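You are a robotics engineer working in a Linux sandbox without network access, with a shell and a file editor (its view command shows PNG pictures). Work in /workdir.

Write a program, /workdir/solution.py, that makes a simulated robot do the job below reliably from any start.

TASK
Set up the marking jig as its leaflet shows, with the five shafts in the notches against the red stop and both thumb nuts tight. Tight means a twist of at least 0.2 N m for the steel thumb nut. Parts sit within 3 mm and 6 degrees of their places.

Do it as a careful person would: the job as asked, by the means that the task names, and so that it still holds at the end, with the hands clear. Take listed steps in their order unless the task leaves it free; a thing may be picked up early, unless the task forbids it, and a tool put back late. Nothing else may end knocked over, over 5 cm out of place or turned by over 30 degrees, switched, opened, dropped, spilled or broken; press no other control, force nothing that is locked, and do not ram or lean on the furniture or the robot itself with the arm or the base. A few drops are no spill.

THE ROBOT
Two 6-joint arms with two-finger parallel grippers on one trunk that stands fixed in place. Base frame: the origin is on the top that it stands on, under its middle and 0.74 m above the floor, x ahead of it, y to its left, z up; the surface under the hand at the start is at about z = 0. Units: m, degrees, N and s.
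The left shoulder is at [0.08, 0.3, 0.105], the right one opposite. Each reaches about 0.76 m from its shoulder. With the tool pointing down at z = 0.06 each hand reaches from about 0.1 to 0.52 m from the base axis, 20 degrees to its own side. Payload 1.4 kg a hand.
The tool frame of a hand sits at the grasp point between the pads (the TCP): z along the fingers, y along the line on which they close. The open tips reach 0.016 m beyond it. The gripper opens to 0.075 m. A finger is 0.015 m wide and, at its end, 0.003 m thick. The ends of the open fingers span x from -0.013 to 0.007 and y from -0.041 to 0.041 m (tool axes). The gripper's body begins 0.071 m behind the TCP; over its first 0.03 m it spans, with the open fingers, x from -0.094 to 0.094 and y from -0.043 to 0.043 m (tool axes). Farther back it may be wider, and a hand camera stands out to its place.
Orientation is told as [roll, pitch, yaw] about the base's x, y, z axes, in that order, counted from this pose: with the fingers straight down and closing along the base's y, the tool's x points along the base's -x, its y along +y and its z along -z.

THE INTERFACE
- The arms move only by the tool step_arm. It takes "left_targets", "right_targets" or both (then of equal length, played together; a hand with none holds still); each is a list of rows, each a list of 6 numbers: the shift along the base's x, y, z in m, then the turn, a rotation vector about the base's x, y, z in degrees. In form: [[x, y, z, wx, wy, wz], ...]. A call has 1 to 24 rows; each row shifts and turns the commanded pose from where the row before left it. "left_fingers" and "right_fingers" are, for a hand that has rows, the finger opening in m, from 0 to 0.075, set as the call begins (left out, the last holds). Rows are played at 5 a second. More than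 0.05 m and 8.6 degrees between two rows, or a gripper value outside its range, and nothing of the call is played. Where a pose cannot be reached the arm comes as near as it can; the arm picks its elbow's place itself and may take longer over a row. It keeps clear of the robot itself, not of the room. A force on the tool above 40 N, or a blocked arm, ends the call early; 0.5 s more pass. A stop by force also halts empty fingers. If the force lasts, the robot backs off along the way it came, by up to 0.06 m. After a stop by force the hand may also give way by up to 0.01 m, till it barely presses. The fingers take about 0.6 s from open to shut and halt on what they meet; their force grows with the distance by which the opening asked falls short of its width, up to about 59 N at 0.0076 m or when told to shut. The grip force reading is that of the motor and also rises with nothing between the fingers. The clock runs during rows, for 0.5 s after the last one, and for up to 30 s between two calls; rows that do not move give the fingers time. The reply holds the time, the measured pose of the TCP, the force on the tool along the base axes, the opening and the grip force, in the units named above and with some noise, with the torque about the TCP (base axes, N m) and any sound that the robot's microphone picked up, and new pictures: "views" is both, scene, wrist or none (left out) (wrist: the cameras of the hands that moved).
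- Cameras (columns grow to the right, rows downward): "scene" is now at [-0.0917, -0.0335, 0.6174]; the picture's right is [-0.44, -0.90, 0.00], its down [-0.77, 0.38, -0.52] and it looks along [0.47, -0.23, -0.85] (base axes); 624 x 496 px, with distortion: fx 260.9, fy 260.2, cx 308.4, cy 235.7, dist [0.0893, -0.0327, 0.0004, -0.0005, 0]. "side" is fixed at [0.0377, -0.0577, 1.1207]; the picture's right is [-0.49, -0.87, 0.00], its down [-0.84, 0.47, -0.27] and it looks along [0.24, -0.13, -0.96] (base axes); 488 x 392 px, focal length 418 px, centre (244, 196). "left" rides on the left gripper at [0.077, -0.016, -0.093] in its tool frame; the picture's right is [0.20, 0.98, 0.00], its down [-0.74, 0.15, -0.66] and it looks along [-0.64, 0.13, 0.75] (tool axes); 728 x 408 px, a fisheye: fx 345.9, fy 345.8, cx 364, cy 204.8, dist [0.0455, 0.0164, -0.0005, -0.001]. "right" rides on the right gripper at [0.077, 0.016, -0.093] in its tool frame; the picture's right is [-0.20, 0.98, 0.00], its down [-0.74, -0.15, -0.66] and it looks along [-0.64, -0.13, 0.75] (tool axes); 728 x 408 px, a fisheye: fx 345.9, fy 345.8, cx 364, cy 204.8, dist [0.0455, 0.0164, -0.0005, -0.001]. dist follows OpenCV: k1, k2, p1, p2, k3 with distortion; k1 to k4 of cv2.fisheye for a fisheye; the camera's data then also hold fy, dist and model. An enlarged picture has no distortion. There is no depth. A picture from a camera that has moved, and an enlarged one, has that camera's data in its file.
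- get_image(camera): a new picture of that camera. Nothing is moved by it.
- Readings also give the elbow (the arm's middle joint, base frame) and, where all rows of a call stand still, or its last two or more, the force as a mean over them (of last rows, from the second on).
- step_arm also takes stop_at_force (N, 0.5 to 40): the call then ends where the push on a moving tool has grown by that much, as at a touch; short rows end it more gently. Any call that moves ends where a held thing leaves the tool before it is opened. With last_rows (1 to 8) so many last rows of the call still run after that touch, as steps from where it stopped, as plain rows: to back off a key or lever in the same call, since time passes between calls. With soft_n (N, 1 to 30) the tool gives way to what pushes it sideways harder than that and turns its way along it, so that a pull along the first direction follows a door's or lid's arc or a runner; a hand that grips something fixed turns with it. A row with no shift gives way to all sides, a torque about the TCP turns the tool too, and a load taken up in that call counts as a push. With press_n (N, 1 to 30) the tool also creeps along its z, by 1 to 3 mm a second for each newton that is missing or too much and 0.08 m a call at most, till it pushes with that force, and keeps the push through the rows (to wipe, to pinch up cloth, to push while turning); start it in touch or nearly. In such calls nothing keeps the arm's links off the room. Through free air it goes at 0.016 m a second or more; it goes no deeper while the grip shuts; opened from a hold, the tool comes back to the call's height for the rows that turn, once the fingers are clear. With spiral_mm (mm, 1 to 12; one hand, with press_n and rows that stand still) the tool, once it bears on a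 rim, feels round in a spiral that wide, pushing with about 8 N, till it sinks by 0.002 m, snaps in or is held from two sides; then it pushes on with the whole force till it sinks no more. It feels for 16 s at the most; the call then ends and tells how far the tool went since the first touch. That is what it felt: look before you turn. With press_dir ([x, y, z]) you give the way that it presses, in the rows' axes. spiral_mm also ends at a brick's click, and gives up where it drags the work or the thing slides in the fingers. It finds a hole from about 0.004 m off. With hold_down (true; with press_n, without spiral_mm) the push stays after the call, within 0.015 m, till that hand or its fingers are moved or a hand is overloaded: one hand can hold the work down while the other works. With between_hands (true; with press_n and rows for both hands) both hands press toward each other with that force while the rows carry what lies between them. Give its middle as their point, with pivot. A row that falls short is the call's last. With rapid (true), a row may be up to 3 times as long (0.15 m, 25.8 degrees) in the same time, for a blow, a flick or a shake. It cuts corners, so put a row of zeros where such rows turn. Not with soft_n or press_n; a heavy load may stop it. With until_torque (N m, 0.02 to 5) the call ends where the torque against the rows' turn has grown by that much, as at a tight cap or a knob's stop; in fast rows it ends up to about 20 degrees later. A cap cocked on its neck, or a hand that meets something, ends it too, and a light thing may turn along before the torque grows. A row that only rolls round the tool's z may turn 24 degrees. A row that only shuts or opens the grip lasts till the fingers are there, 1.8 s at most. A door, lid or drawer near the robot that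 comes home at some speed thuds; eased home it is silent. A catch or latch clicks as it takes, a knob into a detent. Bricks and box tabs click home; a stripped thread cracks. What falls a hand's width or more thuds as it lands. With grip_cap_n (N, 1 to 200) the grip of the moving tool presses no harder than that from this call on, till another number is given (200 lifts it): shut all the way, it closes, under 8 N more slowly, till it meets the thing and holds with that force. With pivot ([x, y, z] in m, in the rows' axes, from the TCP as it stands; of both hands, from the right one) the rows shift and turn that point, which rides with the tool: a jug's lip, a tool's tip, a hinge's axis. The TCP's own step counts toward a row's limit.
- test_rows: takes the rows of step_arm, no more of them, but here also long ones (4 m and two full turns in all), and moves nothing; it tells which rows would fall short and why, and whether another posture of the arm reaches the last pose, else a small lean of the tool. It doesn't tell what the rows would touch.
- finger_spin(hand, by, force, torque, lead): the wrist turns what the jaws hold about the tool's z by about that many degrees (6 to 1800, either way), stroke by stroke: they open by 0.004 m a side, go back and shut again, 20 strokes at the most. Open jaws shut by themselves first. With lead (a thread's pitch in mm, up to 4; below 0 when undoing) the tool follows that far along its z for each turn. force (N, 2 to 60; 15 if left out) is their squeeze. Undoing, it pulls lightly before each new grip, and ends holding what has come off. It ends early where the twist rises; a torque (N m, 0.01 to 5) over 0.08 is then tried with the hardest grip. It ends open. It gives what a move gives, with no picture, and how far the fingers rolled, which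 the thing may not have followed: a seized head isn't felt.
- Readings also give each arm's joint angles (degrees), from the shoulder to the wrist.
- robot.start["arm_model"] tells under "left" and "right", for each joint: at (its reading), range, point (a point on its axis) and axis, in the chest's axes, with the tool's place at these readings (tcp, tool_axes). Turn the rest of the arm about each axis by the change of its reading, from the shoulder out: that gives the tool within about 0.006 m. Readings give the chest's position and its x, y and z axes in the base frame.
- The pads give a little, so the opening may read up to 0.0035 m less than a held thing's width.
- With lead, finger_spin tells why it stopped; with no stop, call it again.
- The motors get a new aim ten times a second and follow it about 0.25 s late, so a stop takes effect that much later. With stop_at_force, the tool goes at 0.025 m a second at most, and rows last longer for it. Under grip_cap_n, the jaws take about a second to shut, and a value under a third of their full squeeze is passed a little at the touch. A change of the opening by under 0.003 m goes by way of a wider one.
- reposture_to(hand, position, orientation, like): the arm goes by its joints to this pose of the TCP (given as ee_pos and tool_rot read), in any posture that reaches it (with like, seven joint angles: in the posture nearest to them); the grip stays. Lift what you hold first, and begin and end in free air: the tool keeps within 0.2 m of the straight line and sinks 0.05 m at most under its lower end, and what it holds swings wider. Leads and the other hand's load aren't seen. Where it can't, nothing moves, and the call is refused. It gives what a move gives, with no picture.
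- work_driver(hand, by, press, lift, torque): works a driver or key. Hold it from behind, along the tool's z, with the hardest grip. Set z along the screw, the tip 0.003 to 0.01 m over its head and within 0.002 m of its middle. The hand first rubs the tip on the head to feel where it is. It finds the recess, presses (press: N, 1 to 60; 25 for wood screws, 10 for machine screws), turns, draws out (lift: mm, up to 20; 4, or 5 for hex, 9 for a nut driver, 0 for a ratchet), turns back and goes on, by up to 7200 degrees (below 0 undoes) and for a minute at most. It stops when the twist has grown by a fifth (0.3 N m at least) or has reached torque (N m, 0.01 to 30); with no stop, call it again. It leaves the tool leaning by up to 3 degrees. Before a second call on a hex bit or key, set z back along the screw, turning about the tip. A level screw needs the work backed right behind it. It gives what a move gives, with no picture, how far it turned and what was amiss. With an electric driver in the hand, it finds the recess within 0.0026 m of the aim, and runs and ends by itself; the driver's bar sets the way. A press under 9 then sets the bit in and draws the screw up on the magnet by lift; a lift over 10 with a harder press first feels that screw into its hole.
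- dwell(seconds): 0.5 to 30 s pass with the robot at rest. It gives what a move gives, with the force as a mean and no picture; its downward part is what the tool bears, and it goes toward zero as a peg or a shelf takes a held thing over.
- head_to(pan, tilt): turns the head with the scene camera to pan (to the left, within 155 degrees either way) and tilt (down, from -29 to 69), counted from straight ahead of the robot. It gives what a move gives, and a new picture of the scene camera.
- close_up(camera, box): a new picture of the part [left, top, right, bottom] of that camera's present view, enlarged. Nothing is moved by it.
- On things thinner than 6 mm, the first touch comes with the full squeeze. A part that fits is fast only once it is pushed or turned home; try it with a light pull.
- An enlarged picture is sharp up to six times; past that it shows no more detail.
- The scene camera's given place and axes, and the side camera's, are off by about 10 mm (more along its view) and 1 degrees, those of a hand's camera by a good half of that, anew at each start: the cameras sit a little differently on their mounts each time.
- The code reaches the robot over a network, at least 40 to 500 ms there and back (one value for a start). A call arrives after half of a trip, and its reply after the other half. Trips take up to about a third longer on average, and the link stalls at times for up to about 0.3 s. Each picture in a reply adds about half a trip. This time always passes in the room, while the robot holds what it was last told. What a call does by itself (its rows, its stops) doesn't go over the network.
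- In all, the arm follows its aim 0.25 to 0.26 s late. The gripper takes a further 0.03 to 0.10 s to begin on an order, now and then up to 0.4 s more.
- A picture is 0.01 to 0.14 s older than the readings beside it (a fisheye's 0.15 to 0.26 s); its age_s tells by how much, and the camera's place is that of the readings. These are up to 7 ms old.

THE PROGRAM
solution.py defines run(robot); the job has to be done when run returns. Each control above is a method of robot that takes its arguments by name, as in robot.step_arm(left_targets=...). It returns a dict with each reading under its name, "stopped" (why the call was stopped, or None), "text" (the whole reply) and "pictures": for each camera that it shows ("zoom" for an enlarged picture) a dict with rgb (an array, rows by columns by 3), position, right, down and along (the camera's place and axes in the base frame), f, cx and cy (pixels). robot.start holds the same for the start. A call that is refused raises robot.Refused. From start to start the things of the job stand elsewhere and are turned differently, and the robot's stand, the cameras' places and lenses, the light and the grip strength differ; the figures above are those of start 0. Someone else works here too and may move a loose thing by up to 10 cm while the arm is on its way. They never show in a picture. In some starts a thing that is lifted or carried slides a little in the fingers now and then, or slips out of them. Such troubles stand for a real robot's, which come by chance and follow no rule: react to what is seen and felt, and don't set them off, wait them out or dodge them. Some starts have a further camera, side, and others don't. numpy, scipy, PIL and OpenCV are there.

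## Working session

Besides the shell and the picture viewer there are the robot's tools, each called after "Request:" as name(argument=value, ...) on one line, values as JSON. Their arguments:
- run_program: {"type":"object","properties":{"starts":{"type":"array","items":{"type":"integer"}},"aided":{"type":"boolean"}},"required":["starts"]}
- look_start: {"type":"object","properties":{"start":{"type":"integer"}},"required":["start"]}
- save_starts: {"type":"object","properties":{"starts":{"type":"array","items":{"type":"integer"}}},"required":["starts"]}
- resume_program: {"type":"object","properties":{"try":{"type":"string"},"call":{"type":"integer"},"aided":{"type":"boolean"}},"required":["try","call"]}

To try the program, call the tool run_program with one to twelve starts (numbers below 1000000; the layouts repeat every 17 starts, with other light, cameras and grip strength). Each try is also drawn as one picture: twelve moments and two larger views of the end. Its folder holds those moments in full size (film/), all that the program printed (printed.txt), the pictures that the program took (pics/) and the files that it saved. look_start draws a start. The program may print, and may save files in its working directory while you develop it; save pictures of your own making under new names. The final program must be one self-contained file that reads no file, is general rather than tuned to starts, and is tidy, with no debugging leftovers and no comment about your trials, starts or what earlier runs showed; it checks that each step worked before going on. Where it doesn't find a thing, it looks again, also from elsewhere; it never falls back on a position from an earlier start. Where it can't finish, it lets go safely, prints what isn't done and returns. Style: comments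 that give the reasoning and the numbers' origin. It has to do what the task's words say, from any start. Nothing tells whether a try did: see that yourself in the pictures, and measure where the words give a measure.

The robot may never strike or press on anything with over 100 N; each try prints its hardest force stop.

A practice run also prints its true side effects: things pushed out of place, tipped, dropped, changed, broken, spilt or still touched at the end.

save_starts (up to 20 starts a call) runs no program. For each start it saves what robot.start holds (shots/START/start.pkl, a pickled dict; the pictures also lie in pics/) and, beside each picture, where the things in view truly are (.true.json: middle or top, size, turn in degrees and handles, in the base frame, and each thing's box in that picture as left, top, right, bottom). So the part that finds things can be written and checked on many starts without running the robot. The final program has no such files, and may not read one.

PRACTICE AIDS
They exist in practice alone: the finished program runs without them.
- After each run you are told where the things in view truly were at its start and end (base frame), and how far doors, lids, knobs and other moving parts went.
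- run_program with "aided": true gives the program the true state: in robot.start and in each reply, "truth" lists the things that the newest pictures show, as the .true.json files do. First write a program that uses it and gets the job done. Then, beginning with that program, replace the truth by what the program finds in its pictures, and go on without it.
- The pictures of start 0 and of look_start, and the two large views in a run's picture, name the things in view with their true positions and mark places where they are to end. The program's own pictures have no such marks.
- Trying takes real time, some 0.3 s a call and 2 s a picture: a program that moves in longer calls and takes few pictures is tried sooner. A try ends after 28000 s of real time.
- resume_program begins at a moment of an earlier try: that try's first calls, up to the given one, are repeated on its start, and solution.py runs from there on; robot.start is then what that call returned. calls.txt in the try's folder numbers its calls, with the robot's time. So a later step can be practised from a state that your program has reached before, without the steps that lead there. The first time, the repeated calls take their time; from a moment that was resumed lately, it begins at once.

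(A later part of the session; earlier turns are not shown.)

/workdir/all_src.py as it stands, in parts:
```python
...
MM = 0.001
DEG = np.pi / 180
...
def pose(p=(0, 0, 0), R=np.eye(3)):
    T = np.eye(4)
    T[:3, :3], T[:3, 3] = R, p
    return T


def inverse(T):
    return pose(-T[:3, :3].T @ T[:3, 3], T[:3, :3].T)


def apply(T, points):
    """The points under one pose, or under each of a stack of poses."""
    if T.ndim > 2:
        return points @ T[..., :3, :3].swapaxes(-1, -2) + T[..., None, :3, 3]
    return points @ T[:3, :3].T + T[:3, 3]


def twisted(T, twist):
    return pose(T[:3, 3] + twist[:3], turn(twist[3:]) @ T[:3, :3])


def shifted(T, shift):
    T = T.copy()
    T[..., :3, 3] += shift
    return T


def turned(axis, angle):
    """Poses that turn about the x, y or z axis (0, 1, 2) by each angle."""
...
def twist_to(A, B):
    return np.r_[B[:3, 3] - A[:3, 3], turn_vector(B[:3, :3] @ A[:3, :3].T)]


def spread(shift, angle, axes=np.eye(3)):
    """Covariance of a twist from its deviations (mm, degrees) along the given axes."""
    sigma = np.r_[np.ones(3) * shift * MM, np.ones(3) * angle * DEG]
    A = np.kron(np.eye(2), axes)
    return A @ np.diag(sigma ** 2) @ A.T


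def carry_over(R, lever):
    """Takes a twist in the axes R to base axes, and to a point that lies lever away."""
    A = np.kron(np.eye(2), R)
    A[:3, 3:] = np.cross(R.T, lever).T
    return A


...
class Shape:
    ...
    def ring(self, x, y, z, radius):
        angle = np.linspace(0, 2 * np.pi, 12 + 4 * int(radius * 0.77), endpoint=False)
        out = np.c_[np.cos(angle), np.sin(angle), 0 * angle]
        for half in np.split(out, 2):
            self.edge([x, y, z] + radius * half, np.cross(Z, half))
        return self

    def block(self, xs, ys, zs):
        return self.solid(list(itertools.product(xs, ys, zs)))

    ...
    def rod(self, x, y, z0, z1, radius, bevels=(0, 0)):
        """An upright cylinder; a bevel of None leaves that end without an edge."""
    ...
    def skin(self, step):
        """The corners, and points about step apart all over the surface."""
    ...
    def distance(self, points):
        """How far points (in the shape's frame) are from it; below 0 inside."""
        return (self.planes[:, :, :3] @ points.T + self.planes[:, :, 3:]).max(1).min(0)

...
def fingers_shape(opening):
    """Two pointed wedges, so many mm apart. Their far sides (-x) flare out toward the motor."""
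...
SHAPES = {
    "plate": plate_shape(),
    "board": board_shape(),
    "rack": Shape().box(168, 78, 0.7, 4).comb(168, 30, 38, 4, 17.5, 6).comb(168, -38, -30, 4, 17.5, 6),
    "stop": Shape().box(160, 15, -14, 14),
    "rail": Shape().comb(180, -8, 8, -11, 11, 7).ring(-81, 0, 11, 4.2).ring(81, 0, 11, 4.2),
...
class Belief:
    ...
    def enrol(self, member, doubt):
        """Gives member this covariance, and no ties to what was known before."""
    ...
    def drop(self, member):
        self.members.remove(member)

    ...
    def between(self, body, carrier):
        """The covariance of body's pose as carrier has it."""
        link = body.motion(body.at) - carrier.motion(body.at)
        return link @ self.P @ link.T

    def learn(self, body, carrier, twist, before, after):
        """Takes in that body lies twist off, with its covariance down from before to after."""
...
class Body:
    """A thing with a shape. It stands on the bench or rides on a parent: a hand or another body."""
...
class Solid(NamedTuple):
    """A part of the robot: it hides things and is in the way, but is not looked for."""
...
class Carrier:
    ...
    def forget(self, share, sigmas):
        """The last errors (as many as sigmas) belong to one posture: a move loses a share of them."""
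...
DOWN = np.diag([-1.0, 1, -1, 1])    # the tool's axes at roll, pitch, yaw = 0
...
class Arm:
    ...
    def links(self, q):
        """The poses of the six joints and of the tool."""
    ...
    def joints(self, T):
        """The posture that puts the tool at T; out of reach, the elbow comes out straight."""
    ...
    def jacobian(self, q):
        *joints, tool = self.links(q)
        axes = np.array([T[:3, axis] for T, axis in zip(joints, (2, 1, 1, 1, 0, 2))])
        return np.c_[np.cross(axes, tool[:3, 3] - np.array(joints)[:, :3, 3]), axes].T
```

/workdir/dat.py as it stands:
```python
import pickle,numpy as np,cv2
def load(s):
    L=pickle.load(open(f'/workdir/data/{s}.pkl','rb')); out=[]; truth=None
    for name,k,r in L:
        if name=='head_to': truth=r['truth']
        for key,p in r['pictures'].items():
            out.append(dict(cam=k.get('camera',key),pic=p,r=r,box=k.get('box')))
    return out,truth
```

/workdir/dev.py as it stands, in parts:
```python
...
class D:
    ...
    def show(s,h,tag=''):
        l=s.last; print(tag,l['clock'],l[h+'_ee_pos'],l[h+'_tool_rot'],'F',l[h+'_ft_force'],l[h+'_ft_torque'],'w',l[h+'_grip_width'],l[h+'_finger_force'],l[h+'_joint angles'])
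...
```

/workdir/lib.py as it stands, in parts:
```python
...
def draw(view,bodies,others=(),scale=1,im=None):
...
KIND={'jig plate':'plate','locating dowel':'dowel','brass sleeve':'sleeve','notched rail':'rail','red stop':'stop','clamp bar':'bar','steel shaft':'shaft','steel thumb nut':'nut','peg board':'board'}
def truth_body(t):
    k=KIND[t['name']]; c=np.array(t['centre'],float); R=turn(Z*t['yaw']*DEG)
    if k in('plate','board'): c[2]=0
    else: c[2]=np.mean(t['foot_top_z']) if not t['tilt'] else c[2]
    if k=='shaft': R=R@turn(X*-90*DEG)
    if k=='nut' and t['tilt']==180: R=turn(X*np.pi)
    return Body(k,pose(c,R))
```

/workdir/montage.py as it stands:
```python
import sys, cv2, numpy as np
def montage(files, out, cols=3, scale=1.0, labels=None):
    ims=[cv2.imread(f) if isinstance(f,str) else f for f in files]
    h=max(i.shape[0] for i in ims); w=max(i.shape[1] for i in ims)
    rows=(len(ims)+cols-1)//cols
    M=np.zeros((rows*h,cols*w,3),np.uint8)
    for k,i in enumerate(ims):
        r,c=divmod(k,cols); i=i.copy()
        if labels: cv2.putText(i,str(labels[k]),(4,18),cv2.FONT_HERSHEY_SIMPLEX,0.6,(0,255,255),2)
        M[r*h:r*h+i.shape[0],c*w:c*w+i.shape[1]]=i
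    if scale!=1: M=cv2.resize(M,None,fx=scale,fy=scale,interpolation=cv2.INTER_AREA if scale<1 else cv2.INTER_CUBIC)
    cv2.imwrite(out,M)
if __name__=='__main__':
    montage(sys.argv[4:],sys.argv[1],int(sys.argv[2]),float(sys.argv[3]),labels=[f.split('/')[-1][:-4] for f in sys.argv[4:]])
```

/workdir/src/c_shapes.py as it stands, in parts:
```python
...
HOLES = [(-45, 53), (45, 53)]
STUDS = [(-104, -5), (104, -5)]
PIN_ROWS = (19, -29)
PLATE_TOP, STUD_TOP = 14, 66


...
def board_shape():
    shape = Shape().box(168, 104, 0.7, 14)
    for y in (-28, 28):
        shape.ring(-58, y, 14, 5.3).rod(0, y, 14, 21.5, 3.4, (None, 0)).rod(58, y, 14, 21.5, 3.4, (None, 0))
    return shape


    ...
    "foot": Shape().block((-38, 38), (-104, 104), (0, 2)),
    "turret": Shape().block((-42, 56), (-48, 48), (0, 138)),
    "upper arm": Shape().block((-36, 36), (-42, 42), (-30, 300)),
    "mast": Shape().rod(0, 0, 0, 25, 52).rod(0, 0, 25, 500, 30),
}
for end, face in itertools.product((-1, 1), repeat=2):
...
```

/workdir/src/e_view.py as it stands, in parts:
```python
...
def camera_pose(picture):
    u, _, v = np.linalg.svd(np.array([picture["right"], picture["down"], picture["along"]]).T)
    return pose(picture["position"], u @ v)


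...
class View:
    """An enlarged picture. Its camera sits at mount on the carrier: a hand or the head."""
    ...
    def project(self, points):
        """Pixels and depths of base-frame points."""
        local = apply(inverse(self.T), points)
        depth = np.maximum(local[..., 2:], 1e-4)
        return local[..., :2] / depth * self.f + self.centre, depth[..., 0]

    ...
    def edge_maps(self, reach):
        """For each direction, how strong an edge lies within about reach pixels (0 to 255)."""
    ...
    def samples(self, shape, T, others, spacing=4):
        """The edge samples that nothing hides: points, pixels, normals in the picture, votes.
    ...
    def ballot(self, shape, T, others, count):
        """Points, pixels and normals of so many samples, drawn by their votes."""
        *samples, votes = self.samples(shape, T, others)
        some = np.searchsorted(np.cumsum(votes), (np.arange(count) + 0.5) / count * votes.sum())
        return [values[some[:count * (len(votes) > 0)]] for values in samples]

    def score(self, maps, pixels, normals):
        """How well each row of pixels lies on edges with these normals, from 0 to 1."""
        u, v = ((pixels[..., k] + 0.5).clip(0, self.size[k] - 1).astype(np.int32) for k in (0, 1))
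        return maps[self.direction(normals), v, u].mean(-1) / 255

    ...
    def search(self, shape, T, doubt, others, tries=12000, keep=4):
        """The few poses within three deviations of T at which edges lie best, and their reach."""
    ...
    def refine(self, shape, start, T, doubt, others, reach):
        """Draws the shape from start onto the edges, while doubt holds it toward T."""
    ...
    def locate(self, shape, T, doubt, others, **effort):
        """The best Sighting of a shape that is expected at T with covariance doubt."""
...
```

```bash
cd /workdir && cat > src/g_rig.py <<'E'


# ---------------------------------------------------------------------------
# The robot: its head and its two hands.
# ---------------------------------------------------------------------------

class Trouble(Exception):
    """A step did not go as it should."""


class Head(Carrier):
    def __init__(self, rig):
        # The task gives 10 mm, more along the view, and 1 degree.
        super().__init__(rig.belief, np.r_[np.array([10, 10, 20]) * MM, np.ones(3) * DEG])
        self.rig, self.read = rig, np.eye(4)

    def update(self):
        self.basis = carry_over(self.read[:3, :3], np.zeros(3))
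        self.T = twisted(self.read, self.basis @ self.errors)

    def overview(self, pan):
        """The bench in ten pictures, each enlarged some four times."""
        whole = self.rig.call("head_to", pan=pan, tilt=60)["pictures"]["scene"]
        self.read = camera_pose(whole)
        self.update()
        # From 22 degrees above the line of sight (the leaflet) to 27 below (the mast's foot).
        rows = np.linspace(*whole["cy"] + whole["f"] * np.tan(np.array([-22, 27]) * DEG), 3)
        columns = np.linspace(0, whole["rgb"].shape[1], 6)
        tiles = []
        for (top, bottom), (left, right) in itertools.product(*map(itertools.pairwise, (rows, columns))):
            box = [max(left - 8, 0), top - 6, min(right + 8, columns[-1]), bottom + 6]
            tiles.append(self.rig.close_up("scene", box))
        return Overview(tiles, self, inverse(self.read))


class Hand(Carrier):
    # The readings come from the motors, and the tool truly lies elsewhere. Pictures of fixed things
    # from many postures are met to 0.5 mm by errors of these sizes: the joints' offsets, their sag
    # under gravity, the place and tilt of the arm's base, and a rest that changes with the posture.
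    SLACK = np.r_[np.full(3, 0.8 * MM), np.full(3, 0.15 * DEG)]
    SIGMAS = np.r_[np.array([0.6, 0.9, 0.6, 2.5, 1.6, 2.4, 0.2, 0.2, 0.3, 0.4]) * DEG,
                   np.array([9, 9, 4]) * MM, DEG, DEG, SLACK]
    LEVERS = np.array([0.4, 0.25, 0.1, 0.1])    # the usual levers of gravity, joints two to five
    LAG = 0.22 * DEG                            # friction leaves each joint this far behind its aim
    BOX = [114, 0, 614, 408]                    # the part of the fisheye's picture around the fingers

    def __init__(self, rig, name, side):
        super().__init__(rig.belief, self.SIGMAS)
        self.rig, self.name, self.arm = rig, name, Arm(side)
        self.q = self.stand = self.width = None
        self.heading = np.zeros(6)    # the way each joint moved last
        self.nominal = None           # the camera's pose in the tool's frame, as given ...
        self.mount = None             # ... and as it truly is
        self.held = None

    def take(self, reply):
        R = Rotation.from_euler("xyz", reply[self.name + "_tool_rot"], degrees=True).as_matrix()
        self.width = reply[self.name + "_grip_width"]
        self.arrive(pose(reply[self.name + "_ee_pos"], R) @ DOWN)

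    def arrive(self, read):
        q = self.arm.joints(read)
        if self.q is not None:
            self.forget(1 - np.exp(-np.linalg.norm(q - self.q) / (30 * DEG)), self.SLACK)
        self.q = q
        self.update()

    def update(self):
        base = pose(self.arm.base)
        self.stand = twisted(base, np.r_[self.errors[10:15], 0]) @ inverse(base)
        self.T, joints = self.tool(self.q), self.arm.jacobian(self.q + self.errors[:6])
        tilts = carry_over(np.eye(3), self.T[:3, 3] - self.arm.base)[:, :5]
        self.basis = np.c_[joints, joints[:, 1:5] * self.loads(self.q), tilts, np.eye(6)]

    def loads(self, q):
        return -self.arm.jacobian(q)[2, 1:5] / self.LEVERS

    def tool(self, q):
        """Where the tool truly is when the joints read q."""
        bent = q + self.errors[:6] + np.r_[0, self.errors[6:10] * self.loads(q), 0]
        return twisted(self.stand @ self.arm.tool(bent), self.errors[15:])

    def posture(self, T):
        """About what the joints read with the tool truly at T, or at each of a stack."""
        return self.arm.joints(inverse(self.stand) @ T) - self.errors[:6]

    def aim(self, T):
        """Just what the joints read with the tool truly at T."""
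        q = rough = self.posture(T)
        for _ in range(3):
            q = q + rough - self.posture(self.tool(q))
        return q

    @property
    def solids(self):
        return [Solid(fingers_shape(round(self.width / MM)), self.T), Solid(SHAPES["palm"], self.T)]

    @property
    def trunk(self):
        """What stands on the bench of this arm, and its upper arm."""
        turret, upper = self.stand @ np.array(self.arm.links(self.q)[:2])
        return [Solid(SHAPES["foot"], self.stand @ pose(self.arm.base)),
                Solid(SHAPES["turret"], turret), Solid(SHAPES["upper arm"], upper)]

    def rows(self, path, pace=1.0):
        """The rows that lead the readings from here through the postures of path.

        A row goes 40 mm and 7 degrees at most, times pace. A joint that turns round is
        given its lag on top, so that it moves as far as it should.
        """
        postures, before = [self.q], self.heading.copy()
        for q in path:
            start = postures[-1]
            probes = self.arm.tool(np.linspace(start, q, 9))
            steps = np.array([twist_to(a, b) for a, b in itertools.pairwise(probes)]).reshape(8, 2, 3)
            count = 8 * (np.linalg.norm(steps, axis=2) / [40 * MM, 7 * DEG]).max() / pace
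            postures += list(np.linspace(start, q, int(count) + 2)[1:])
        aims = [self.q]
        for a, b in itertools.pairwise(postures):
            self.heading = np.where(np.abs(b - a) > 0.03 * DEG, np.sign(b - a), self.heading)
            aims.append(b + self.LAG * (self.heading - before))
        return [(twist_to(a, b) / [1, 1, 1, DEG, DEG, DEG]).tolist()
                for a, b in itertools.pairwise(self.arm.tool(np.array(aims)))]

    def line(self, T):
        """The postures on the straight way to the true pose T."""
        start = self.arm.tool(self.q)
        twist = twist_to(start, self.arm.tool(self.aim(T)))
        count = int(max(np.linalg.norm(twist[:3]) / (12 * MM), np.linalg.norm(twist[3:]) / (6 * DEG))) + 1
        return [self.arm.joints(twisted(start, twist * (k + 1) / count)) for k in range(count)]

    def play(self, rows, opening=None, **options):
        return self.rig.play({self: rows}, opening, **options)

    def slide(self, T, pace=1.0, **options):
        """Straight to T. The last row lets the arm come to rest."""
        return self.play(self.rows(self.line(T), pace) + [STILL], **options)

    def settle(self, T, within=0.6 * MM):
        """Straight to T, and on until the readings agree. A degree counts as 2 mm."""
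        for _ in range(4):
            off = twist_to(self.T, T)
            if max(np.linalg.norm(off[:3]), np.linalg.norm(off[3:]) / DEG * 2 * MM) < within:
                return
            self.slide(T)

    def grip(self, opening, **options):
        return self.play([STILL] * 3, opening, **options)

    def picture(self):
        picture = self.rig.close_up(self.name, self.BOX)
        if self.nominal is None:
            self.nominal = self.mount = inverse(self.arm.tool(self.q)) @ camera_pose(picture)
        self.arrive(camera_pose(picture) @ inverse(self.nominal))
        return picture

    def view(self):
        return View(self.picture(), self, self.mount)

    def calibrate(self):
        """Finds how the camera truly sits, from the outline of the fingers at two openings."""
        # The task gives a good half of 10 mm and 1 degree, more along the view.
        fingers, doubt = np.eye(4), spread((5.5, 4.5, 6.5), 0.4)
        for opening in (WIDE, 0.04):
            self.grip(opening)
            view = View(self.picture(), Solid(None, np.eye(4)), self.nominal)
            seen = view.locate(fingers_shape(round(self.width / MM, 1)), fingers, doubt, [])
            if seen.support < 0.7:
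                return False
            fingers, doubt = seen.T, seen.doubt
        self.mount = inverse(fingers) @ self.nominal
        return True


STILL = [0.0] * 6
WIDE = 0.075


class Rig:
    def __init__(self, robot):
        self.robot, self.belief = robot, Belief()
        self.head, self.hands = Head(self), [Hand(self, "left", 1), Hand(self, "right", -1)]
        for hand in self.hands:
            hand.take(robot.start)

    def call(self, control, **arguments):
        reply = getattr(self.robot, control)(**arguments)
        for hand in self.hands:
            hand.take(reply)
        return reply

    def close_up(self, camera, box):
        return self.robot.close_up(camera=camera, box=[round(edge) for edge in box])["pictures"]["zoom"]

    def play(self, rows, opening=None, **options):
        """Plays each hand's rows, 24 to a call. A stop that was not asked for is Trouble."""
        count, reply = max(map(len, rows.values())), None
        for first in range(0, count, 24):
            arguments = dict(options)
            for hand, own in rows.items():
                arguments[hand.name + "_targets"] = (own + [STILL] * (count - len(own)))[first:first + 24]
                if opening is not None:
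                    arguments[hand.name + "_fingers"] = float(np.clip(opening, 0, WIDE))
            reply = self.call("step_arm", **arguments)
            if reply["stopped"]:
                if not options:
                    raise Trouble(f"the move was stopped: {reply['stopped']}")
                break
        return reply
E
cat >> src/e_view.py <<'E'


class Overview(View):
    """Pictures from one place, redrawn as that of one camera that looks straight down.

    In it a thing looks much the same wherever it lies, so it can be sought by sliding a
    drawing of it about. The pictures' given poses become mounts through into.
    """
    PIXEL = 0.7 * MM
    AREA = np.array([[-0.07, -0.88], [0.70, 0.72]])    # all that the hands can reach

    def __init__(self, pictures, carrier, into):
        cameras = [carrier.T @ into @ camera_pose(picture) for picture in pictures]
        eye = cameras[0][:3, 3]
        down, f = pose(eye, np.array([-Y, -X, -Z]).T), eye[2] / self.PIXEL
        low, high = self.AREA.clip(eye[:2] - 1.5 * eye[2], eye[:2] + 1.5 * eye[2])
        size, centre = ((high - low)[::-1] / self.PIXEL).astype(int), (high - eye[:2])[::-1] / self.PIXEL
        total, weights = 0, 0
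        for picture, camera in zip(pictures, cameras):
            lenses = [np.array([[k, 0, u], [0, k, v], [0, 0, 1]]) for k, u, v in
                      ((picture["f"], picture["cx"] - 0.5, picture["cy"] - 0.5), (f, *centre))]
            warp = lenses[0] @ camera[:3, :3].T @ down[:3, :3] @ np.linalg.inv(lenses[1])
            # A picture weighs the more, the farther from its rim or from the black beyond the lens.
            lit = np.pad(cv2.blur(picture["rgb"], (3, 3)).max(2)[1:-1, 1:-1] > 1, 1).astype(np.uint8)
            tent = (cv2.distanceTransform(lit, cv2.DIST_L2, 3) - 3).clip(1e-3, 60)
            drawn = cv2.warpPerspective(np.dstack([picture["rgb"].astype(np.float32), tent]), warp,
                                        tuple(size.tolist()), flags=cv2.INTER_LINEAR | cv2.WARP_INVERSE_MAP,
                                        borderMode=cv2.BORDER_REPLICATE)
            total, weights = total + drawn[..., :3] * drawn[..., 3:], weights + drawn[..., 3:]
        self.covered = weights[..., 0] > 1
        whole = {"rgb": total / weights, "f": f, "cx": centre[0] + 0.5, "cy": centre[1] + 0.5}
        super().__init__(whole, carrier, inverse(carrier.T) @ down)

    def holds(self, pixels, rim=3):
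        u, v = pixels.clip(0, self.size - 1).astype(int).T
        return super().holds(pixels, rim) & self.covered[v, u]

    def ground(self, pixels, height):
        """The points at this height that the pixels show."""
        rays = np.c_[(pixels - self.centre) / self.f, np.ones(len(pixels))] @ self.T[:3, :3].T
        return self.T[:3, 3] + rays * (height - self.T[2, 3]) / rays[:, 2:]

    def shadow(self, solids):
        """The pixels that these bodies cover."""
        mask = np.zeros(self.covered.shape, np.uint8)
        for solid in solids:
            for corners in solid.shape.corners:
                pixels = self.project(apply(solid.T, corners))[0].clip(-1e4, 1e4)
                cv2.fillConvexPoly(mask, cv2.convexHull(np.rint(pixels).astype(np.int32)), 1)
        return mask

    @functools.cached_property
    def colours(self):
        """Masks by name. Set against the bench's own colour, they hold in any light."""
        red, green, blue = np.log(cv2.GaussianBlur(self.rgb, (0, 0), 1.2) + 4).transpose(2, 0, 1)
        tones = np.array([red - green, blue - green, green])
        some = tones[:, ::5, ::5][:, self.covered[::5, ::5]]
        greenness = -some[0] - 0.5 * some[1]
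        bench = np.median(some[:, greenness > np.percentile(greenness, 65)], axis=1)
        warm, cold, light = tones - bench[:, None, None].astype(np.float32)
        # So measured, the plate is (0.2, 0.1, -0.7), red (1.3, 0), brass (0.4, -0.8), steel (0.2, 0.1).
        other = (np.hypot(warm, cold) > 0.13) & self.covered
        grey = other & (np.abs(warm - 0.25) < 0.3) & (cold > -0.3)
        return {"other": other, "red": other & (warm > 0.8), "brass": other & (cold < -0.5) & (warm < 0.8),
                "dark": grey & (light < -0.3), "pale": grey & (light > 0), "grey": grey}
E
cat > src/h_bench.py <<'E'


# ---------------------------------------------------------------------------
# The bench: what lies on it, and where there is room.
# ---------------------------------------------------------------------------

def disc(radius):
    return cv2.getStructuringElement(cv2.MORPH_ELLIPSE, (2 * radius + 1,) * 2)


class Terrain:
    """The heights over the bench in mm, one cell to the mm; 255 stands for a wall."""
    CORNER, SIZE = np.array([-0.25, -0.95]), np.array([1050, 1750])

    def __init__(self, solids, ground=None):
        self.maps = {0: np.zeros(self.SIZE, np.uint8) if ground is None else ground.copy()}
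        for solid in solids:
            for planes, corners in zip(solid.shape.planes, solid.shape.corners):
                self.paint(planes @ inverse(solid.T), *self.cells(apply(solid.T, corners)))

    def cells(self, points):
        return [((points[..., k] - self.CORNER[k]) / MM + 0.5).clip(0, self.SIZE[k] - 1).astype(np.int32)
                for k in (0, 1)]

    def paint(self, planes, i, j):
        window = np.s_[i.min():i.max() + 1, j.min():j.max() + 1]
        x, y = (index * MM + corner for index, corner in zip(np.ogrid[window], self.CORNER))
        top, bottom = np.inf, -np.inf
        for a, b, c, d in np.unique(planes, axis=0):
            z = -(a * x + b * y + d) / (c if abs(c) > 1e-9 else 1e-9)
            top, bottom = (np.minimum(top, z), bottom) if c > -1e-9 else (top, np.maximum(bottom, z))
        height = np.where(top > bottom, np.rint(top / MM), 0).clip(0, 255).astype(np.uint8)
        self.maps[0][window] = np.maximum(self.maps[0][window], height)

    def room(self, points, margin=0):
        """How high points are over all that lies within margin (mm) of them."""
        if margin not in self.maps:
            self.maps[margin] = cv2.dilate(self.maps[0], disc(margin))
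        heights = self.maps[margin][tuple(self.cells(points))]
        return np.where(heights == 255, -1, points[..., 2] - heights * MM)


class Kind(NamedTuple):
    count: int
    colour: str
    turn: int             # degrees about the vertical after which its outline is the same again
    attitudes: tuple      # the ways it may lie: turns about its x and y in degrees, and what they cost


UPRIGHT = ((0, 0, 0),)
KINDS = {    # in the order of the search: large things first, since small ones may lie on them
    "plate": Kind(1, "dark", 180, UPRIGHT),
    "board": Kind(1, "pale", 180, UPRIGHT),
    "rack": Kind(1, "pale", 180, UPRIGHT),
    "leaflet": Kind(1, "pale", 360, UPRIGHT),
    "bar": Kind(1, "brass", 180, UPRIGHT),
    "stop": Kind(1, "red", 180, ((0, 0, 0), (90, 0, 0.03))),
    "rail": Kind(2, "grey", 180, ((0, 0, 0), (90, 0, 0.03), (-90, 0, 0.03))),
    "shaft": Kind(5, "grey", 180, ((0, 90, 0), (0, 78, 0.04), (0, 102, 0.04))),
    "sleeve": Kind(2, "brass", 180, ((0, 0, 0), (0, 90, 0.02))),
    "nut": Kind(2, "grey", 360, ((0, 0, 0), (0, 180, 0), (0, 28, 0.05), (0, 56, 0.02), (0, 90, 0.02),
                                 (0, 122, 0.05), (0, 150, 0.05))),
    "dowel": Kind(2, "grey", 180, ((0, 0, 0), (0, 90, 0.02))),
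}
FIXTURES = ("plate", "board", "rack", "leaflet")
RODS = ("shaft", "sleeve", "nut", "dowel")
MAST = Solid(SHAPES["mast"], pose((-0.02, 0, 0)))


class Bench:
    def __init__(self, rig):
        self.rig, self.belief = rig, rig.belief
        self.things = []
        self.clutter = np.zeros(Terrain.SIZE, np.uint8)    # the heights of all that has no model

    def all(self, *kinds):
        return [thing for thing in self.things if thing.kind in kinds]

    def but(self, *bodies):
        """All that can hide something, but for these."""
        robot = [solid for hand in self.rig.hands for solid in hand.solids + hand.trunk[1:]]
        return [thing for thing in self.things if thing not in bodies] + robot

    def terrain(self, *without):
        standing = [thing for thing in self.things if thing not in without and thing.parent not in self.rig.hands]
        return Terrain(standing + [MAST] + [hand.trunk[1] for hand in self.rig.hands], self.clutter)

    def add(self, body, doubt):
        self.things.append(body)
        self.belief.enrol(body, doubt)

    def remove(self, body):
        self.things.remove(body)
        self.belief.drop(body)

    def sight(self, view, body, need=0.6):
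        """Looks for body near its place. If the picture bears it out, the belief learns from that."""
        doubt = self.belief.between(body, view.carrier)
        seen = view.locate(body.shape, body.T, doubt, self.but(body))
        if seen.support >= need:
            self.belief.learn(body, view.carrier, twist_to(body.T, seen.T), doubt, seen.doubt)
        return seen

    def sketches(self, view, kind, allowed):
        """Slides drawings of kind over the allowed pixels. Returns the best poses and their scores."""
        shape, spec, maps = SHAPES[kind], KINDS[kind], view.edge_maps(4)
        pixels = np.argwhere(allowed[::4, ::4])[:, ::-1] * 4
        # Within 16 cm a drawing hardly changes. Between two headings its ends move by 4 mm.
        patches = pixels // 228 @ [1, 1000]
        found = []
        for patch, (roll, pitch, cost) in itertools.product(np.unique(patches), spec.attitudes):
            spots = pixels[patches == patch]
            attitude = turned(1, pitch * DEG) @ turned(0, roll * DEG)
            corners = apply(attitude, shape.hull)
            height = 0 if kind in FIXTURES else -corners[:, 2].min()
            count = int(spec.turn * DEG * np.linalg.norm(corners[:, :2], axis=1).max() / (4 * MM))
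            if kind in RODS and pitch % 180 == 0:
                count = 1
            headings = np.arange(count) * spec.turn * DEG / count
            if kind == "leaflet":    # it faces its reader
                headings = headings[np.cos(headings) > 0.97]
            middle = spots.mean(0, keepdims=True)
            for heading in headings:
                T = shifted(turned(2, heading) @ attitude, view.ground(middle, height)[0])
                _, drawing, normals = view.ballot(shape, T, [], 60)
                if len(drawing):
                    scores = view.score(maps, drawing + (spots - middle)[:, None], normals) - cost
                    found += [(scores[k], cost, pose(view.ground(spots[[k]], height)[0], T[:3, :3]))
                              for k in np.argsort(-scores)[:12]]
        return sorted(found, key=lambda sketch: -sketch[0])

    def rest(self, view, kind, T, terrain):
        """Brings T nearer along the line of sight until it lies on top of what is there already."""
        if kind in FIXTURES:
            return T
        rise = (view.T[:3, 3] - T[:3, 3]) / (view.T[2, 3] - T[2, 3])
        poses = shifted(np.tile(T, (45, 1, 1)), np.arange(45)[:, None] * MM * rise)
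        room = terrain.room(apply(poses, SHAPES[kind].skin(4 * MM) * 0.97))
        free = np.percentile(room, 3, axis=1) > 0
        return poses[free.argmax()] if free.any() else None
E
cat > t17.py <<'E'
import dat,pickle,time,sys
from lib import *
from montage import montage
class Fake:
    def __init__(s,V): s.start=V[0]['r']
ims=[]
def setup(s):
    V,t=dat.load(s); rig=Rig(Fake(V)); rig.head.read=camera_pose(V[0]['pic']); rig.head.update()
    view=Overview([v['pic'] for v in V[1:9]],rig.head,inverse(rig.head.read))
    return rig,Bench(rig),view,t
if __name__=='__main__':
  for s in map(int,sys.argv[1:]):
    t0=time.time(); rig,b,view,t=setup(s); t1=time.time(); c=view.colours; t2=time.time(); view.edge_maps(4); print(t1-t0,t2-t1,time.time()-t2,view.size)
    im=view.rgb[:,:,::-1].clip(0,255).astype('u1').copy(); m=np.zeros_like(im)
    for k,col in dict(other=(90,0,0),grey=(128,128,128),pale=(255,255,255),dark=(60,60,60),red=(0,0,255),brass=(0,200,255)).items(): m[c[k]]=col
    sh=view.shadow([MAST]+[x for h in rig.hands for x in h.trunk]); cv2.drawContours(im,cv2.findContours(sh,cv2.RETR_LIST,cv2.CHAIN_APPROX_NONE)[0],-1,(0,0,255),2)
    ims+=[im,m]
  montage(ims,'v/a.png',2,0.42)
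E
OMP_NUM_THREADS=1 python3 t17.py 0 6 9 13
```

```text
1.035637617111206 0.08339142799377441 0.7855410575866699 [2285 1100]
1.0207223892211914 0.07732844352722168 0.7022628784179688 [2285 1100]
0.8303179740905762 0.07293057441711426 0.7140541076660156 [2285 1100]
0.9679427146911621 0.0766143798828125 0.7998180389404297 [2285 1100]
```

View /workdir/v/a.png

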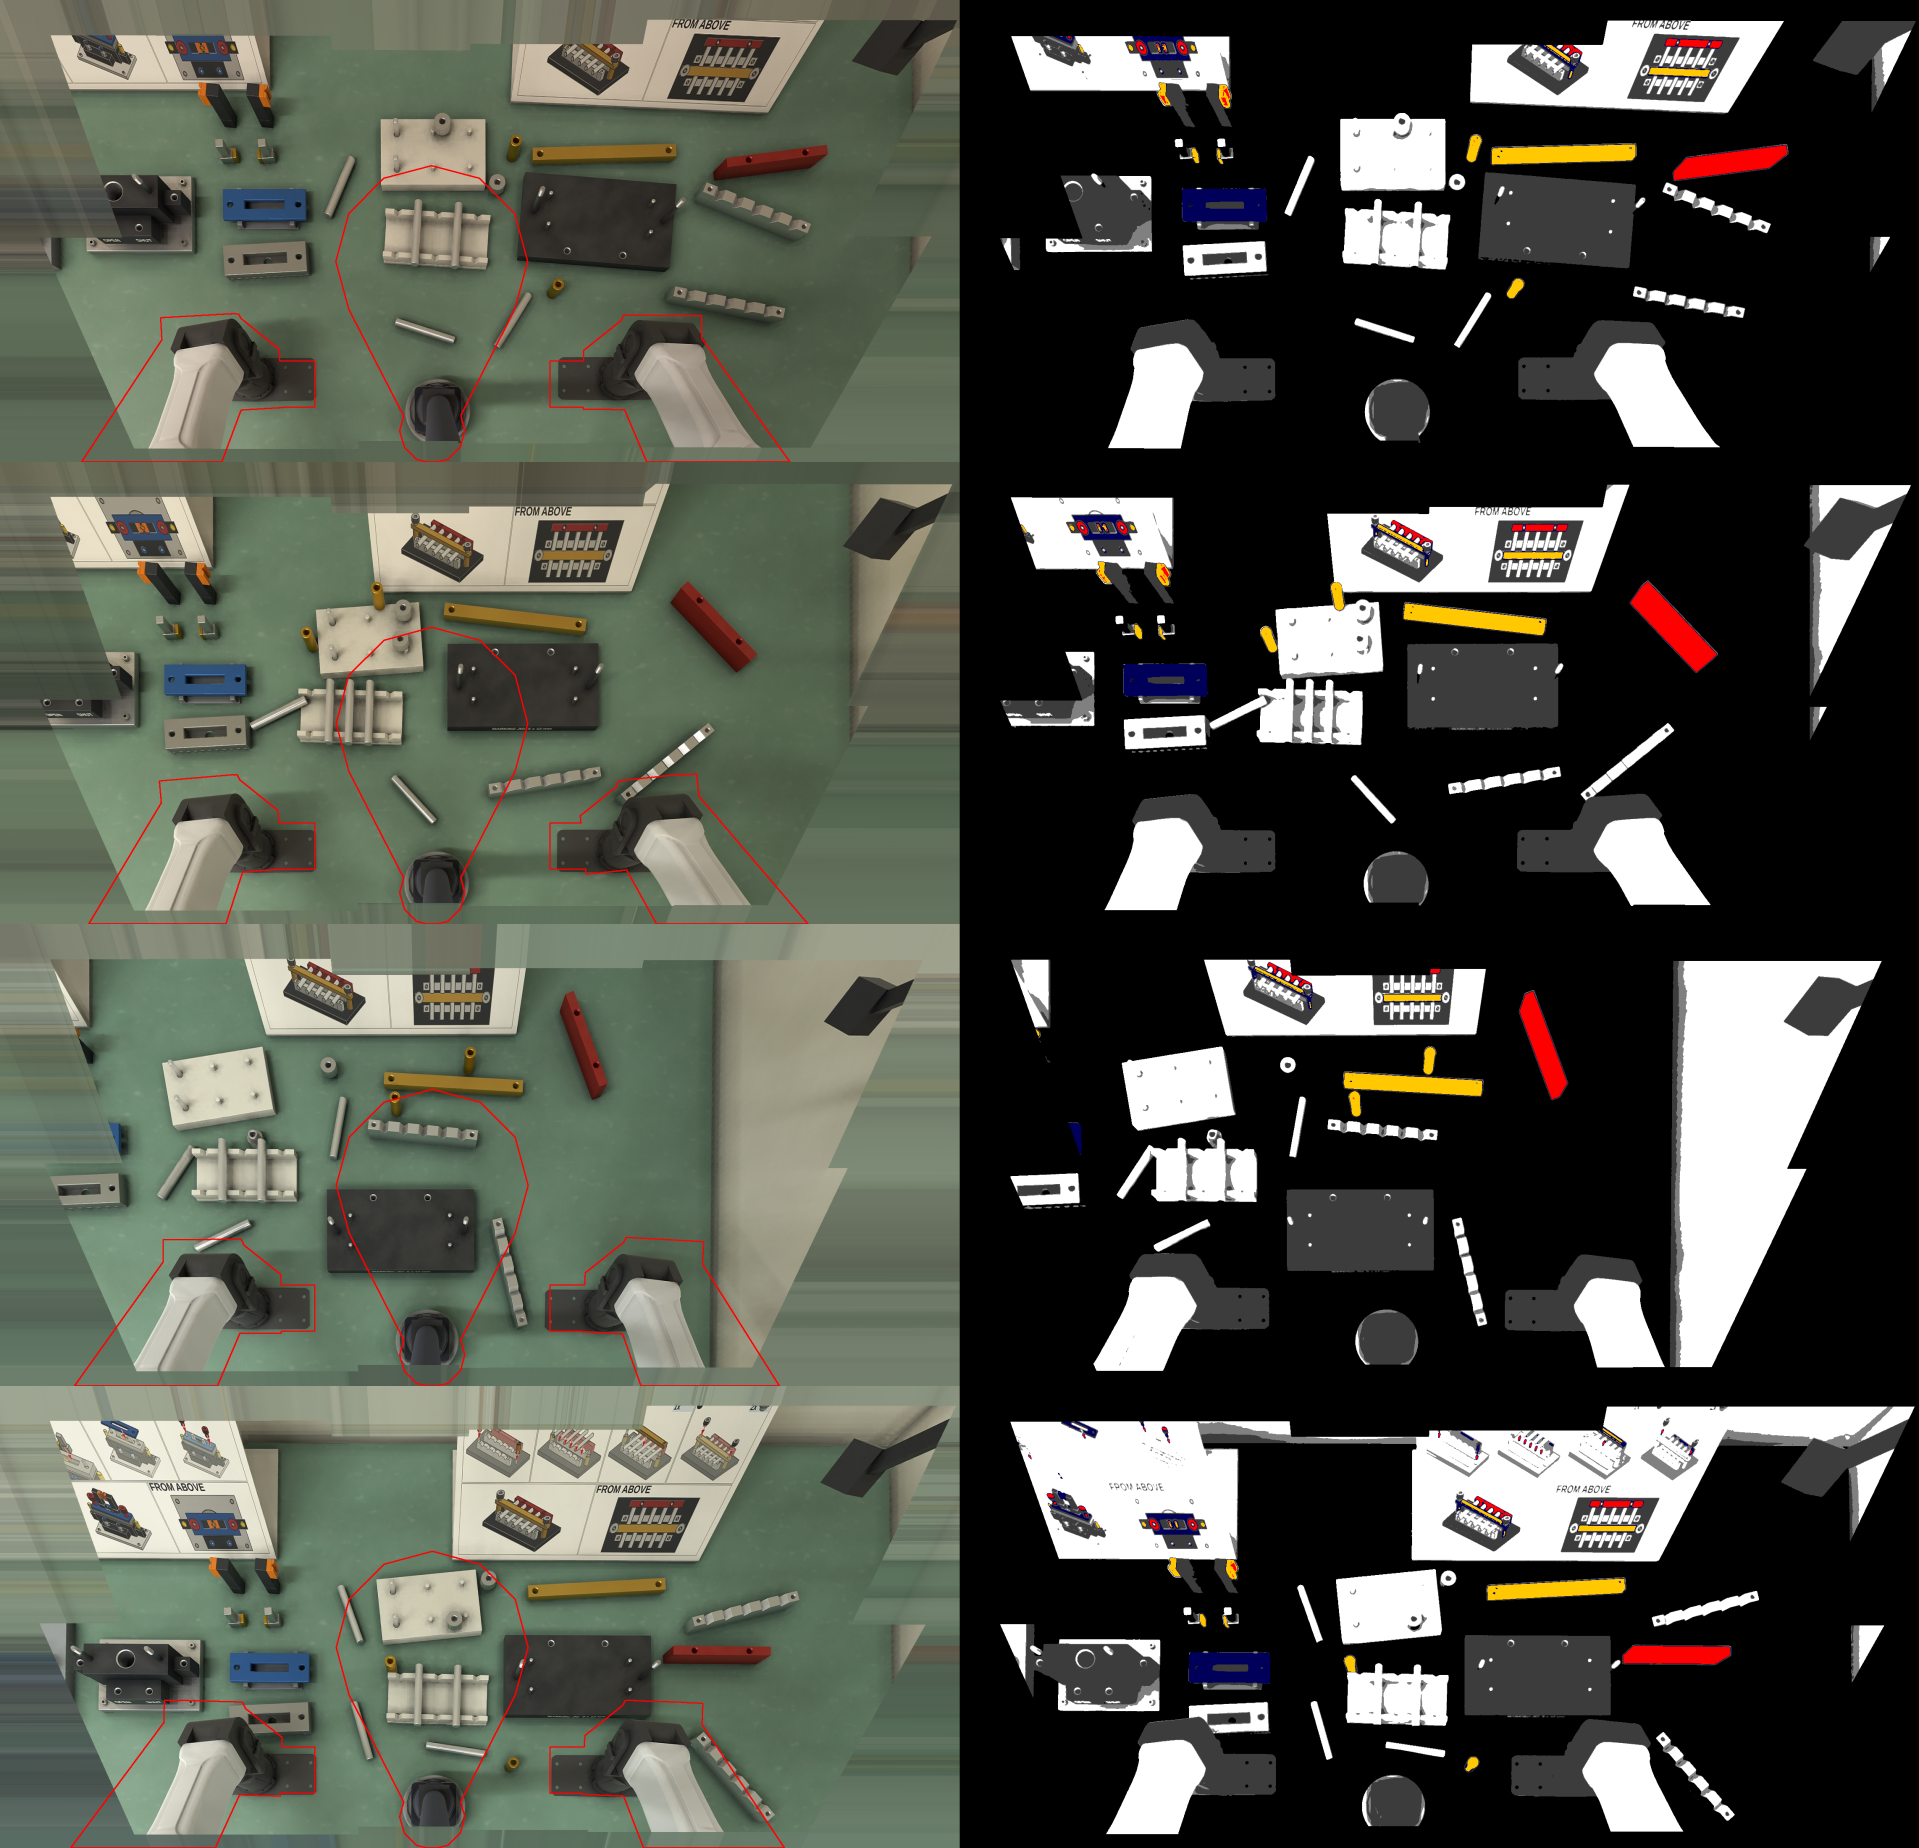

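```bash
cd /workdir && python3 - <<'E'
p='src/c_shapes.py'; s=open(p).read()
s=s.replace('''    "turret": Shape().block((-42, 56), (-48, 48), (0, 138)),
    "upper arm": Shape().block((-36, 36), (-42, 42), (-30, 300)),
    "mast": Shape().rod(0, 0, 0, 25, 52).rod(0, 0, 25, 500, 30),
''','''    "turret": Shape().block((-42, 48), (-36, 36), (0, 136)),
    "upper arm": Shape().block((-32, 32), (-36, 36), (-30, 300)),
    "mast": Shape().rod(12, 0, 0, 25, 54).solid(
        [(x + dx, y, z) for x, z in ((10, 25), (-90, 450)) for dx in (-32, 32) for y in (-32, 32)]),
''')
s=s.replace('''    shape = Shape().box(168, 104, 0.7, 14)
    for y in (-28, 28):
        shape.ring(-58, y, 14, 5.3).rod(0, y, 14, 21.5, 3.4, (None, 0)).rod(58, y, 14, 21.5, 3.4, (None, 0))
    return shape
''','''    """It has holes for the dowels at one end and pegs at the other; room is left for pegs at both."""
    shape = Shape().box(168, 104, 0.7, 14)
    for y in (-28, 28):
        shape.rod(0, y, 14, 21.5, 3.4, (None, 0))
    for x, y in BOARD_HOLES:
        shape.block((x - 2.5, x + 2.5), (y - 2.5, y + 2.5), (14, 21))
    return shape
''')
s=s.replace('''PIN_ROWS = (19, -29)
''','''PIN_ROWS = (19, -29)
BOARD_HOLES = list(itertools.product((-58, 58), (-28, 28)))
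''')
open(p,'w').write(s)
p='src/h_bench.py'; s=open(p).read()
s=s.replace('Solid(SHAPES["mast"], pose((-0.02, 0, 0)))','Solid(SHAPES["mast"], pose())')
s=s[:s.index("    def sketches(")]+'''    def sketches(self, view, kind, allowed):
        """Slides drawings of kind over the allowed pixels. Returns scores, costs and poses, the best first."""
        shape, spec, maps = SHAPES[kind], KINDS[kind], view.edge_maps(4)
        pixels = np.argwhere(allowed[::4, ::4])[:, ::-1] * 4
        patches = pixels // 228 @ [1, 1000]    # within 16 cm a drawing hardly changes
        found = []
        for patch, (roll, pitch, cost) in itertools.product(np.unique(patches), spec.attitudes):
            spots = pixels[patches == patch]
            middle = spots.mean(0, keepdims=True)
            attitude = turned(1, pitch * DEG) @ turned(0, roll * DEG)
            corners = apply(attitude, shape.hull)
            height = 0 if kind in FIXTURES else -corners[:, 2].min()
            # From one heading to the next, the ends move by 4 mm.
            count = int(spec.turn * DEG * np.linalg.norm(corners[:, :2], axis=1).max() / (4 * MM))
            headings = np.linspace(0, spec.turn * DEG, count, endpoint=False)
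            if kind in RODS and pitch % 180 == 0:
                headings = [0]
            elif kind == "leaflet":    # it faces its reader
                headings = headings[np.cos(headings) > 0.97]
            for heading in headings:
                T = shifted(turned(2, heading) @ attitude, view.ground(middle, height)[0])
                _, drawing, normals = view.ballot(shape, T, [], 60)
                if len(drawing):
                    scores = view.score(maps, drawing + (spots - middle)[:, None], normals) - cost
                    best = np.argsort(-scores)[:12]
                    found += [(score, cost, pose(place, T[:3, :3]))
                              for score, place in zip(scores[best], view.ground(spots[best], height))]
        return sorted(found, key=lambda sketch: -sketch[0])

    def guesses(self, view, kind, terrain):
        """Distinct poses in which a thing of this kind may lie, each with its cost and its covariance."""
        allowed = cv2.dilate(view.colours[KINDS[kind].colour].astype(np.uint8), disc(3))
        hidden = [thing for thing in self.things if thing.kind in (kind, "leaflet")] + [MAST]
        allowed &= 1 - cv2.erode(view.shadow(hidden + [s for hand in self.rig.hands for s in hand.trunk]), disc(8))
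        taken, guesses = [], []
        for _, cost, T in self.sketches(view, kind, allowed)[:3000]:
            near = [other for other in taken if np.linalg.norm(other[:3, 3] - T[:3, 3]) < 9 * MM]
            if len(near) > 2 or any(np.trace(other[:3, :3].T @ T[:3, :3]) > 2.97 for other in near):
                continue
            taken.append(T)
            rested = T if kind in FIXTURES else self.rest(view, kind, T, terrain)
            if rested is not None:
                lifted = rested[2, 3] > T[2, 3] + MM
                doubt = spread((50, 50, 4), (8, 8, 8)) if cost > 0.03 else \\
                    spread((50, 50, 1.5 if lifted else 0.5), (3, 3, 5) if kind in RODS else (0.4, 0.4, 3))
                guesses.append((cost, rested, doubt))
                if kind == "plate":
                    guesses.append((cost, rested @ turned(2, np.pi), doubt))
            if len(taken) >= (6 if kind not in RODS + ("rail",) else 12 + 8 * KINDS[kind].count):
                break
        if kind == "dowel":    # in a hole it stands 10 mm deep
            for holder in self.all("plate", "board"):
                guesses += [(-0.1, holder.T @ pose(np.array([x, y, 21]) * MM), spread((1, 1, 0.5), 1))
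                            for x, y in (HOLES if holder.kind == "plate" else BOARD_HOLES)]
        return guesses

    def rest(self, view, kind, T, terrain):
        """Brings T nearer along the line of sight until it lies on top of what is there already."""
        rise = (view.T[:3, 3] - T[:3, 3]) / (view.T[2, 3] - T[2, 3])
        poses = shifted(np.tile(T, (45, 1, 1)), np.arange(45)[:, None] * MM * rise)
        room = terrain.room(apply(poses, SHAPES[kind].skin(4 * MM)))
        free = np.percentile(room, 3, axis=1) > -1.5 * MM
        return poses[free.argmax()] if free.any() else None

    def discover(self, view, kind):
        """Adds the things of this kind that are still unknown, as far as the overview shows them."""
        fits = []
        for cost, T, doubt in self.guesses(view, kind, self.terrain()):
            body = Body(kind, T)
            self.add(body, doubt)
            seen = view.refine(body.shape, T, T, self.belief.between(body, view.carrier), self.but(body), 5)
            self.remove(body)
            fits.append((seen.support - cost - 0.004 * seen.surprise ** 2, seen, T, doubt))
        for score, seen, T, doubt in sorted(fits, key=lambda fit: -fit[0]):
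            inner = apply(seen.T, 0.7 * SHAPES[kind].skin(6 * MM))
            inside = [(thing.shape.distance(apply(inverse(thing.T), inner)) < 0).mean() for thing in self.all(kind)]
            if DEBUG: DEBUG(kind, score, seen, inside, len(self.all(kind)) < KINDS[kind].count)
            if score > 0.45 and max(inside, default=0) < 0.05 and len(self.all(kind)) < KINDS[kind].count:
                body = Body(kind, T)
                self.add(body, doubt)
                before = self.belief.between(body, view.carrier)
                seen = view.refine(body.shape, seen.T, T, before, self.but(body), 2)
                self.belief.learn(body, view.carrier, twist_to(T, seen.T), before, seen.doubt)
                view.erase(*view.samples(body.shape, body.T, self.but(body))[1:3])
DEBUG = None
'''
open(p,'w').write(s)
p='src/e_view.py'; s=open(p).read()
s=s.replace('''    @functools.cached_property
    def colours(self):''','''    def erase(self, pixels, normals):
        """Edges that are accounted for drop out of the further search."""
        maps = self.edge_maps(4)
        for pixel, direction in zip(pixels.astype(int).tolist(), self.direction(normals)):
            for k in (-1, 0, 1):
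                cv2.circle(maps[(direction + k) % self.TURNS], pixel, 4, 0, -1)

    @functools.cached_property
    def colours(self):''')
open(p,'w').write(s)
E
cat > t18.py <<'E'
import lib
from t17 import *
def compare(b,t):
    out=[]
    for x in t:
        if x['name'] not in KIND: continue
        tb=truth_body(x); c=b.all(tb.kind)
        if not c: out.append((tb.kind,'MISSING')); continue
        m=min(c,key=lambda m:np.linalg.norm(m.at-tb.at)); out.append((tb.kind,m.at-tb.at,tb.at,x['tilt'],m))
    ok=[o for o in out if len(o)>2]
    good=[o for o in ok if np.linalg.norm(o[1])<.04]
    A=np.array([[[1,0,-o[2][1]],[0,1,o[2][0]]] for o in good]).reshape(-1,3); d=np.array([o[1][:2] for o in good]).ravel()
    f=np.linalg.lstsq(A,d,rcond=None)[0]
    for o in out:
        if len(o)==2: print('   ',o); continue
        r=(o[1]-[f[0]-f[2]*o[2][1],f[1]+f[2]*o[2][0],0])*1e3; tilt=np.degrees(np.arccos(o[4].T[2,2]))
        if o[0]=='shaft': tilt=abs(tilt-90)
        if np.linalg.norm(r)>3.5 or abs(tilt-o[3])>8: print('   ',o[0],o[2]*1e3,r,round(tilt),o[3])
if __name__=='__main__':
  ims=[]
  for s in map(int,sys.argv[1:]):
    rig,b,view,t=setup(s); log={}; t0=time.time(); tt=[]
    def dbg(kind,score,seen,inside,room):
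        if max(inside,default=0)<0.05: log.setdefault(kind,[]).append(round(float(score),2))
    lib.DEBUG=dbg
    for kind in KINDS: b.discover(view,kind); tt.append(round(time.time()-t0)); 
    print(s,tt,' '.join(f"{k}{v[:KINDS[k].count]}{v[KINDS[k].count:][:1]}" for k,v in log.items()).replace('0.','.').replace(', ',' '))
    compare(b,t)
    view.rgb=view.rgb.clip(0,255).astype('u1'); ims.append(draw(view,b.things,b.but(*b.things))[100:1050,400:2150])
  montage(ims[:4],'v/a.png',1 if len(ims)<3 else 2,1 if len(ims)<3 else 0.57)
E
OMP_NUM_THREADS=1 python3 t18.py 0 3
```

```text
0 [13, 20, 28, 30, 31, 32, 52, 61, 62, 73, 75] plate[.81][.49] board[.84][.41] rack[.71][.42] leaflet[.97][.82] bar[.74][.4] stop[.83][.48] rail[.79 .77][.5] shaft[.89 .86 .78 .71 .7][.68] sleeve[.97 .97][.53] nut[.85 .84][.52] dowel[.94 .87][.77]
    shaft [286.  32.  20.] [ 82.13 125.27 -14.02] 2 0
    shaft [282. -32.  20.] [-146.36   49.9   -13.93] 2 0
3 [14, 24, 37, 40, 41, 42, 69, 81, 82, 96, 98] plate[.5][.37] board[.79][.54] rack[.65][.43] leaflet[.97][] bar[.78][.28] stop[.82][.28] rail[.78 .77][.37] shaft[.81 .8 .78 .73 .72][.67] sleeve[.9 .89][.62] nut[.91 .79][.61] dowel[.96 .84][.83]
    plate [325.  60.   0.] [-8.79 -0.27  0.66] 0 0
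    shaft [280.  337.   20.5] [ 1.94  1.44 -3.43] 2 0
```

```bash
cd /workdir && OMP_NUM_THREADS=1 python3 -m cProfile -s tottime t18.py 0 2>&1 | head -30
```

```text
0 [14, 21, 31, 33, 35, 36, 61, 73, 73, 87, 89] plate[.81][.49] board[.84][.41] rack[.71][.42] leaflet[.97][.82] bar[.74][.4] stop[.83][.48] rail[.79 .77][.5] shaft[.89 .86 .78 .71 .7][.68] sleeve[.97 .97][.53] nut[.85 .84][.52] dowel[.94 .87][.77]
    shaft [286.  32.  20.] [ 82.13 125.27 -14.02] 2 0
    shaft [282. -32.  20.] [-146.36   49.9   -13.93] 2 0
         15812615 function calls (15796459 primitive calls) in 91.745 seconds

   Ordered by: internal time

   ncalls  tottime  percall  cumtime  percall filename:lineno(function)
       11   16.644    1.513   83.146    7.559 all_src.py:1070(sketches)
    28839   12.062    0.000   19.977    0.001 all_src.py:543(score)
    32178    9.777    0.000   11.603    0.000 all_src.py:219(hides)
    29989    7.278    0.000   40.088    0.001 all_src.py:512(samples)
   520917    5.895    0.000    5.895    0.000 {method 'reduce' of 'numpy.ufunc' objects}
    86517    2.596    0.000    5.393    0.000 all_src.py:545(<genexpr>)
   140744    2.448    0.000    2.448    0.000 _methods.py:98(_clip)
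    29989    2.336    0.000    5.977    0.000 all_src.py:180(outline)
   188708    2.245    0.000    2.245    0.000 all_src.py:51(apply)
    91222    2.219    0.000    2.968    0.000 _index_tricks_impl.py:344(__getitem__)
    62297    1.534    0.000    3.303    0.000 all_src.py:479(project)
   527540    1.312    0.000    1.834    0.000 _twodim_base_impl.py:176(eye)
   160719    1.176    0.000    1.176    0.000 {method 'astype' of 'numpy.ndarray' objects}
    57678    1.169    0.000    3.506    0.000 all_src.py:665(ground)
    58902    1.157    0.000    1.157    0.000 {method 'argsort' of 'numpy.ndarray' objects}
   140821    1.006    0.000    2.583    0.000 _linalg.py:2623(norm)
    58847    0.901    0.000    0.992    0.000 all_src.py:488(direction)
   476775    0.880    0.000    2.542    0.000 all_src.py:41(pose)
   124397    0.781    0.000    1.417    0.000 _shape_base_impl.py:1211(tile)
    28839    0.780    0.000   38.828    0.001 all_src.py:537(ballot)
    31088    0.778    0.000    1.544    0.000 _arraysetops_impl.py:348(_unique1d)
   125621    0.747    0.000    1.551    0.000 all_src.py:47(inverse)
```

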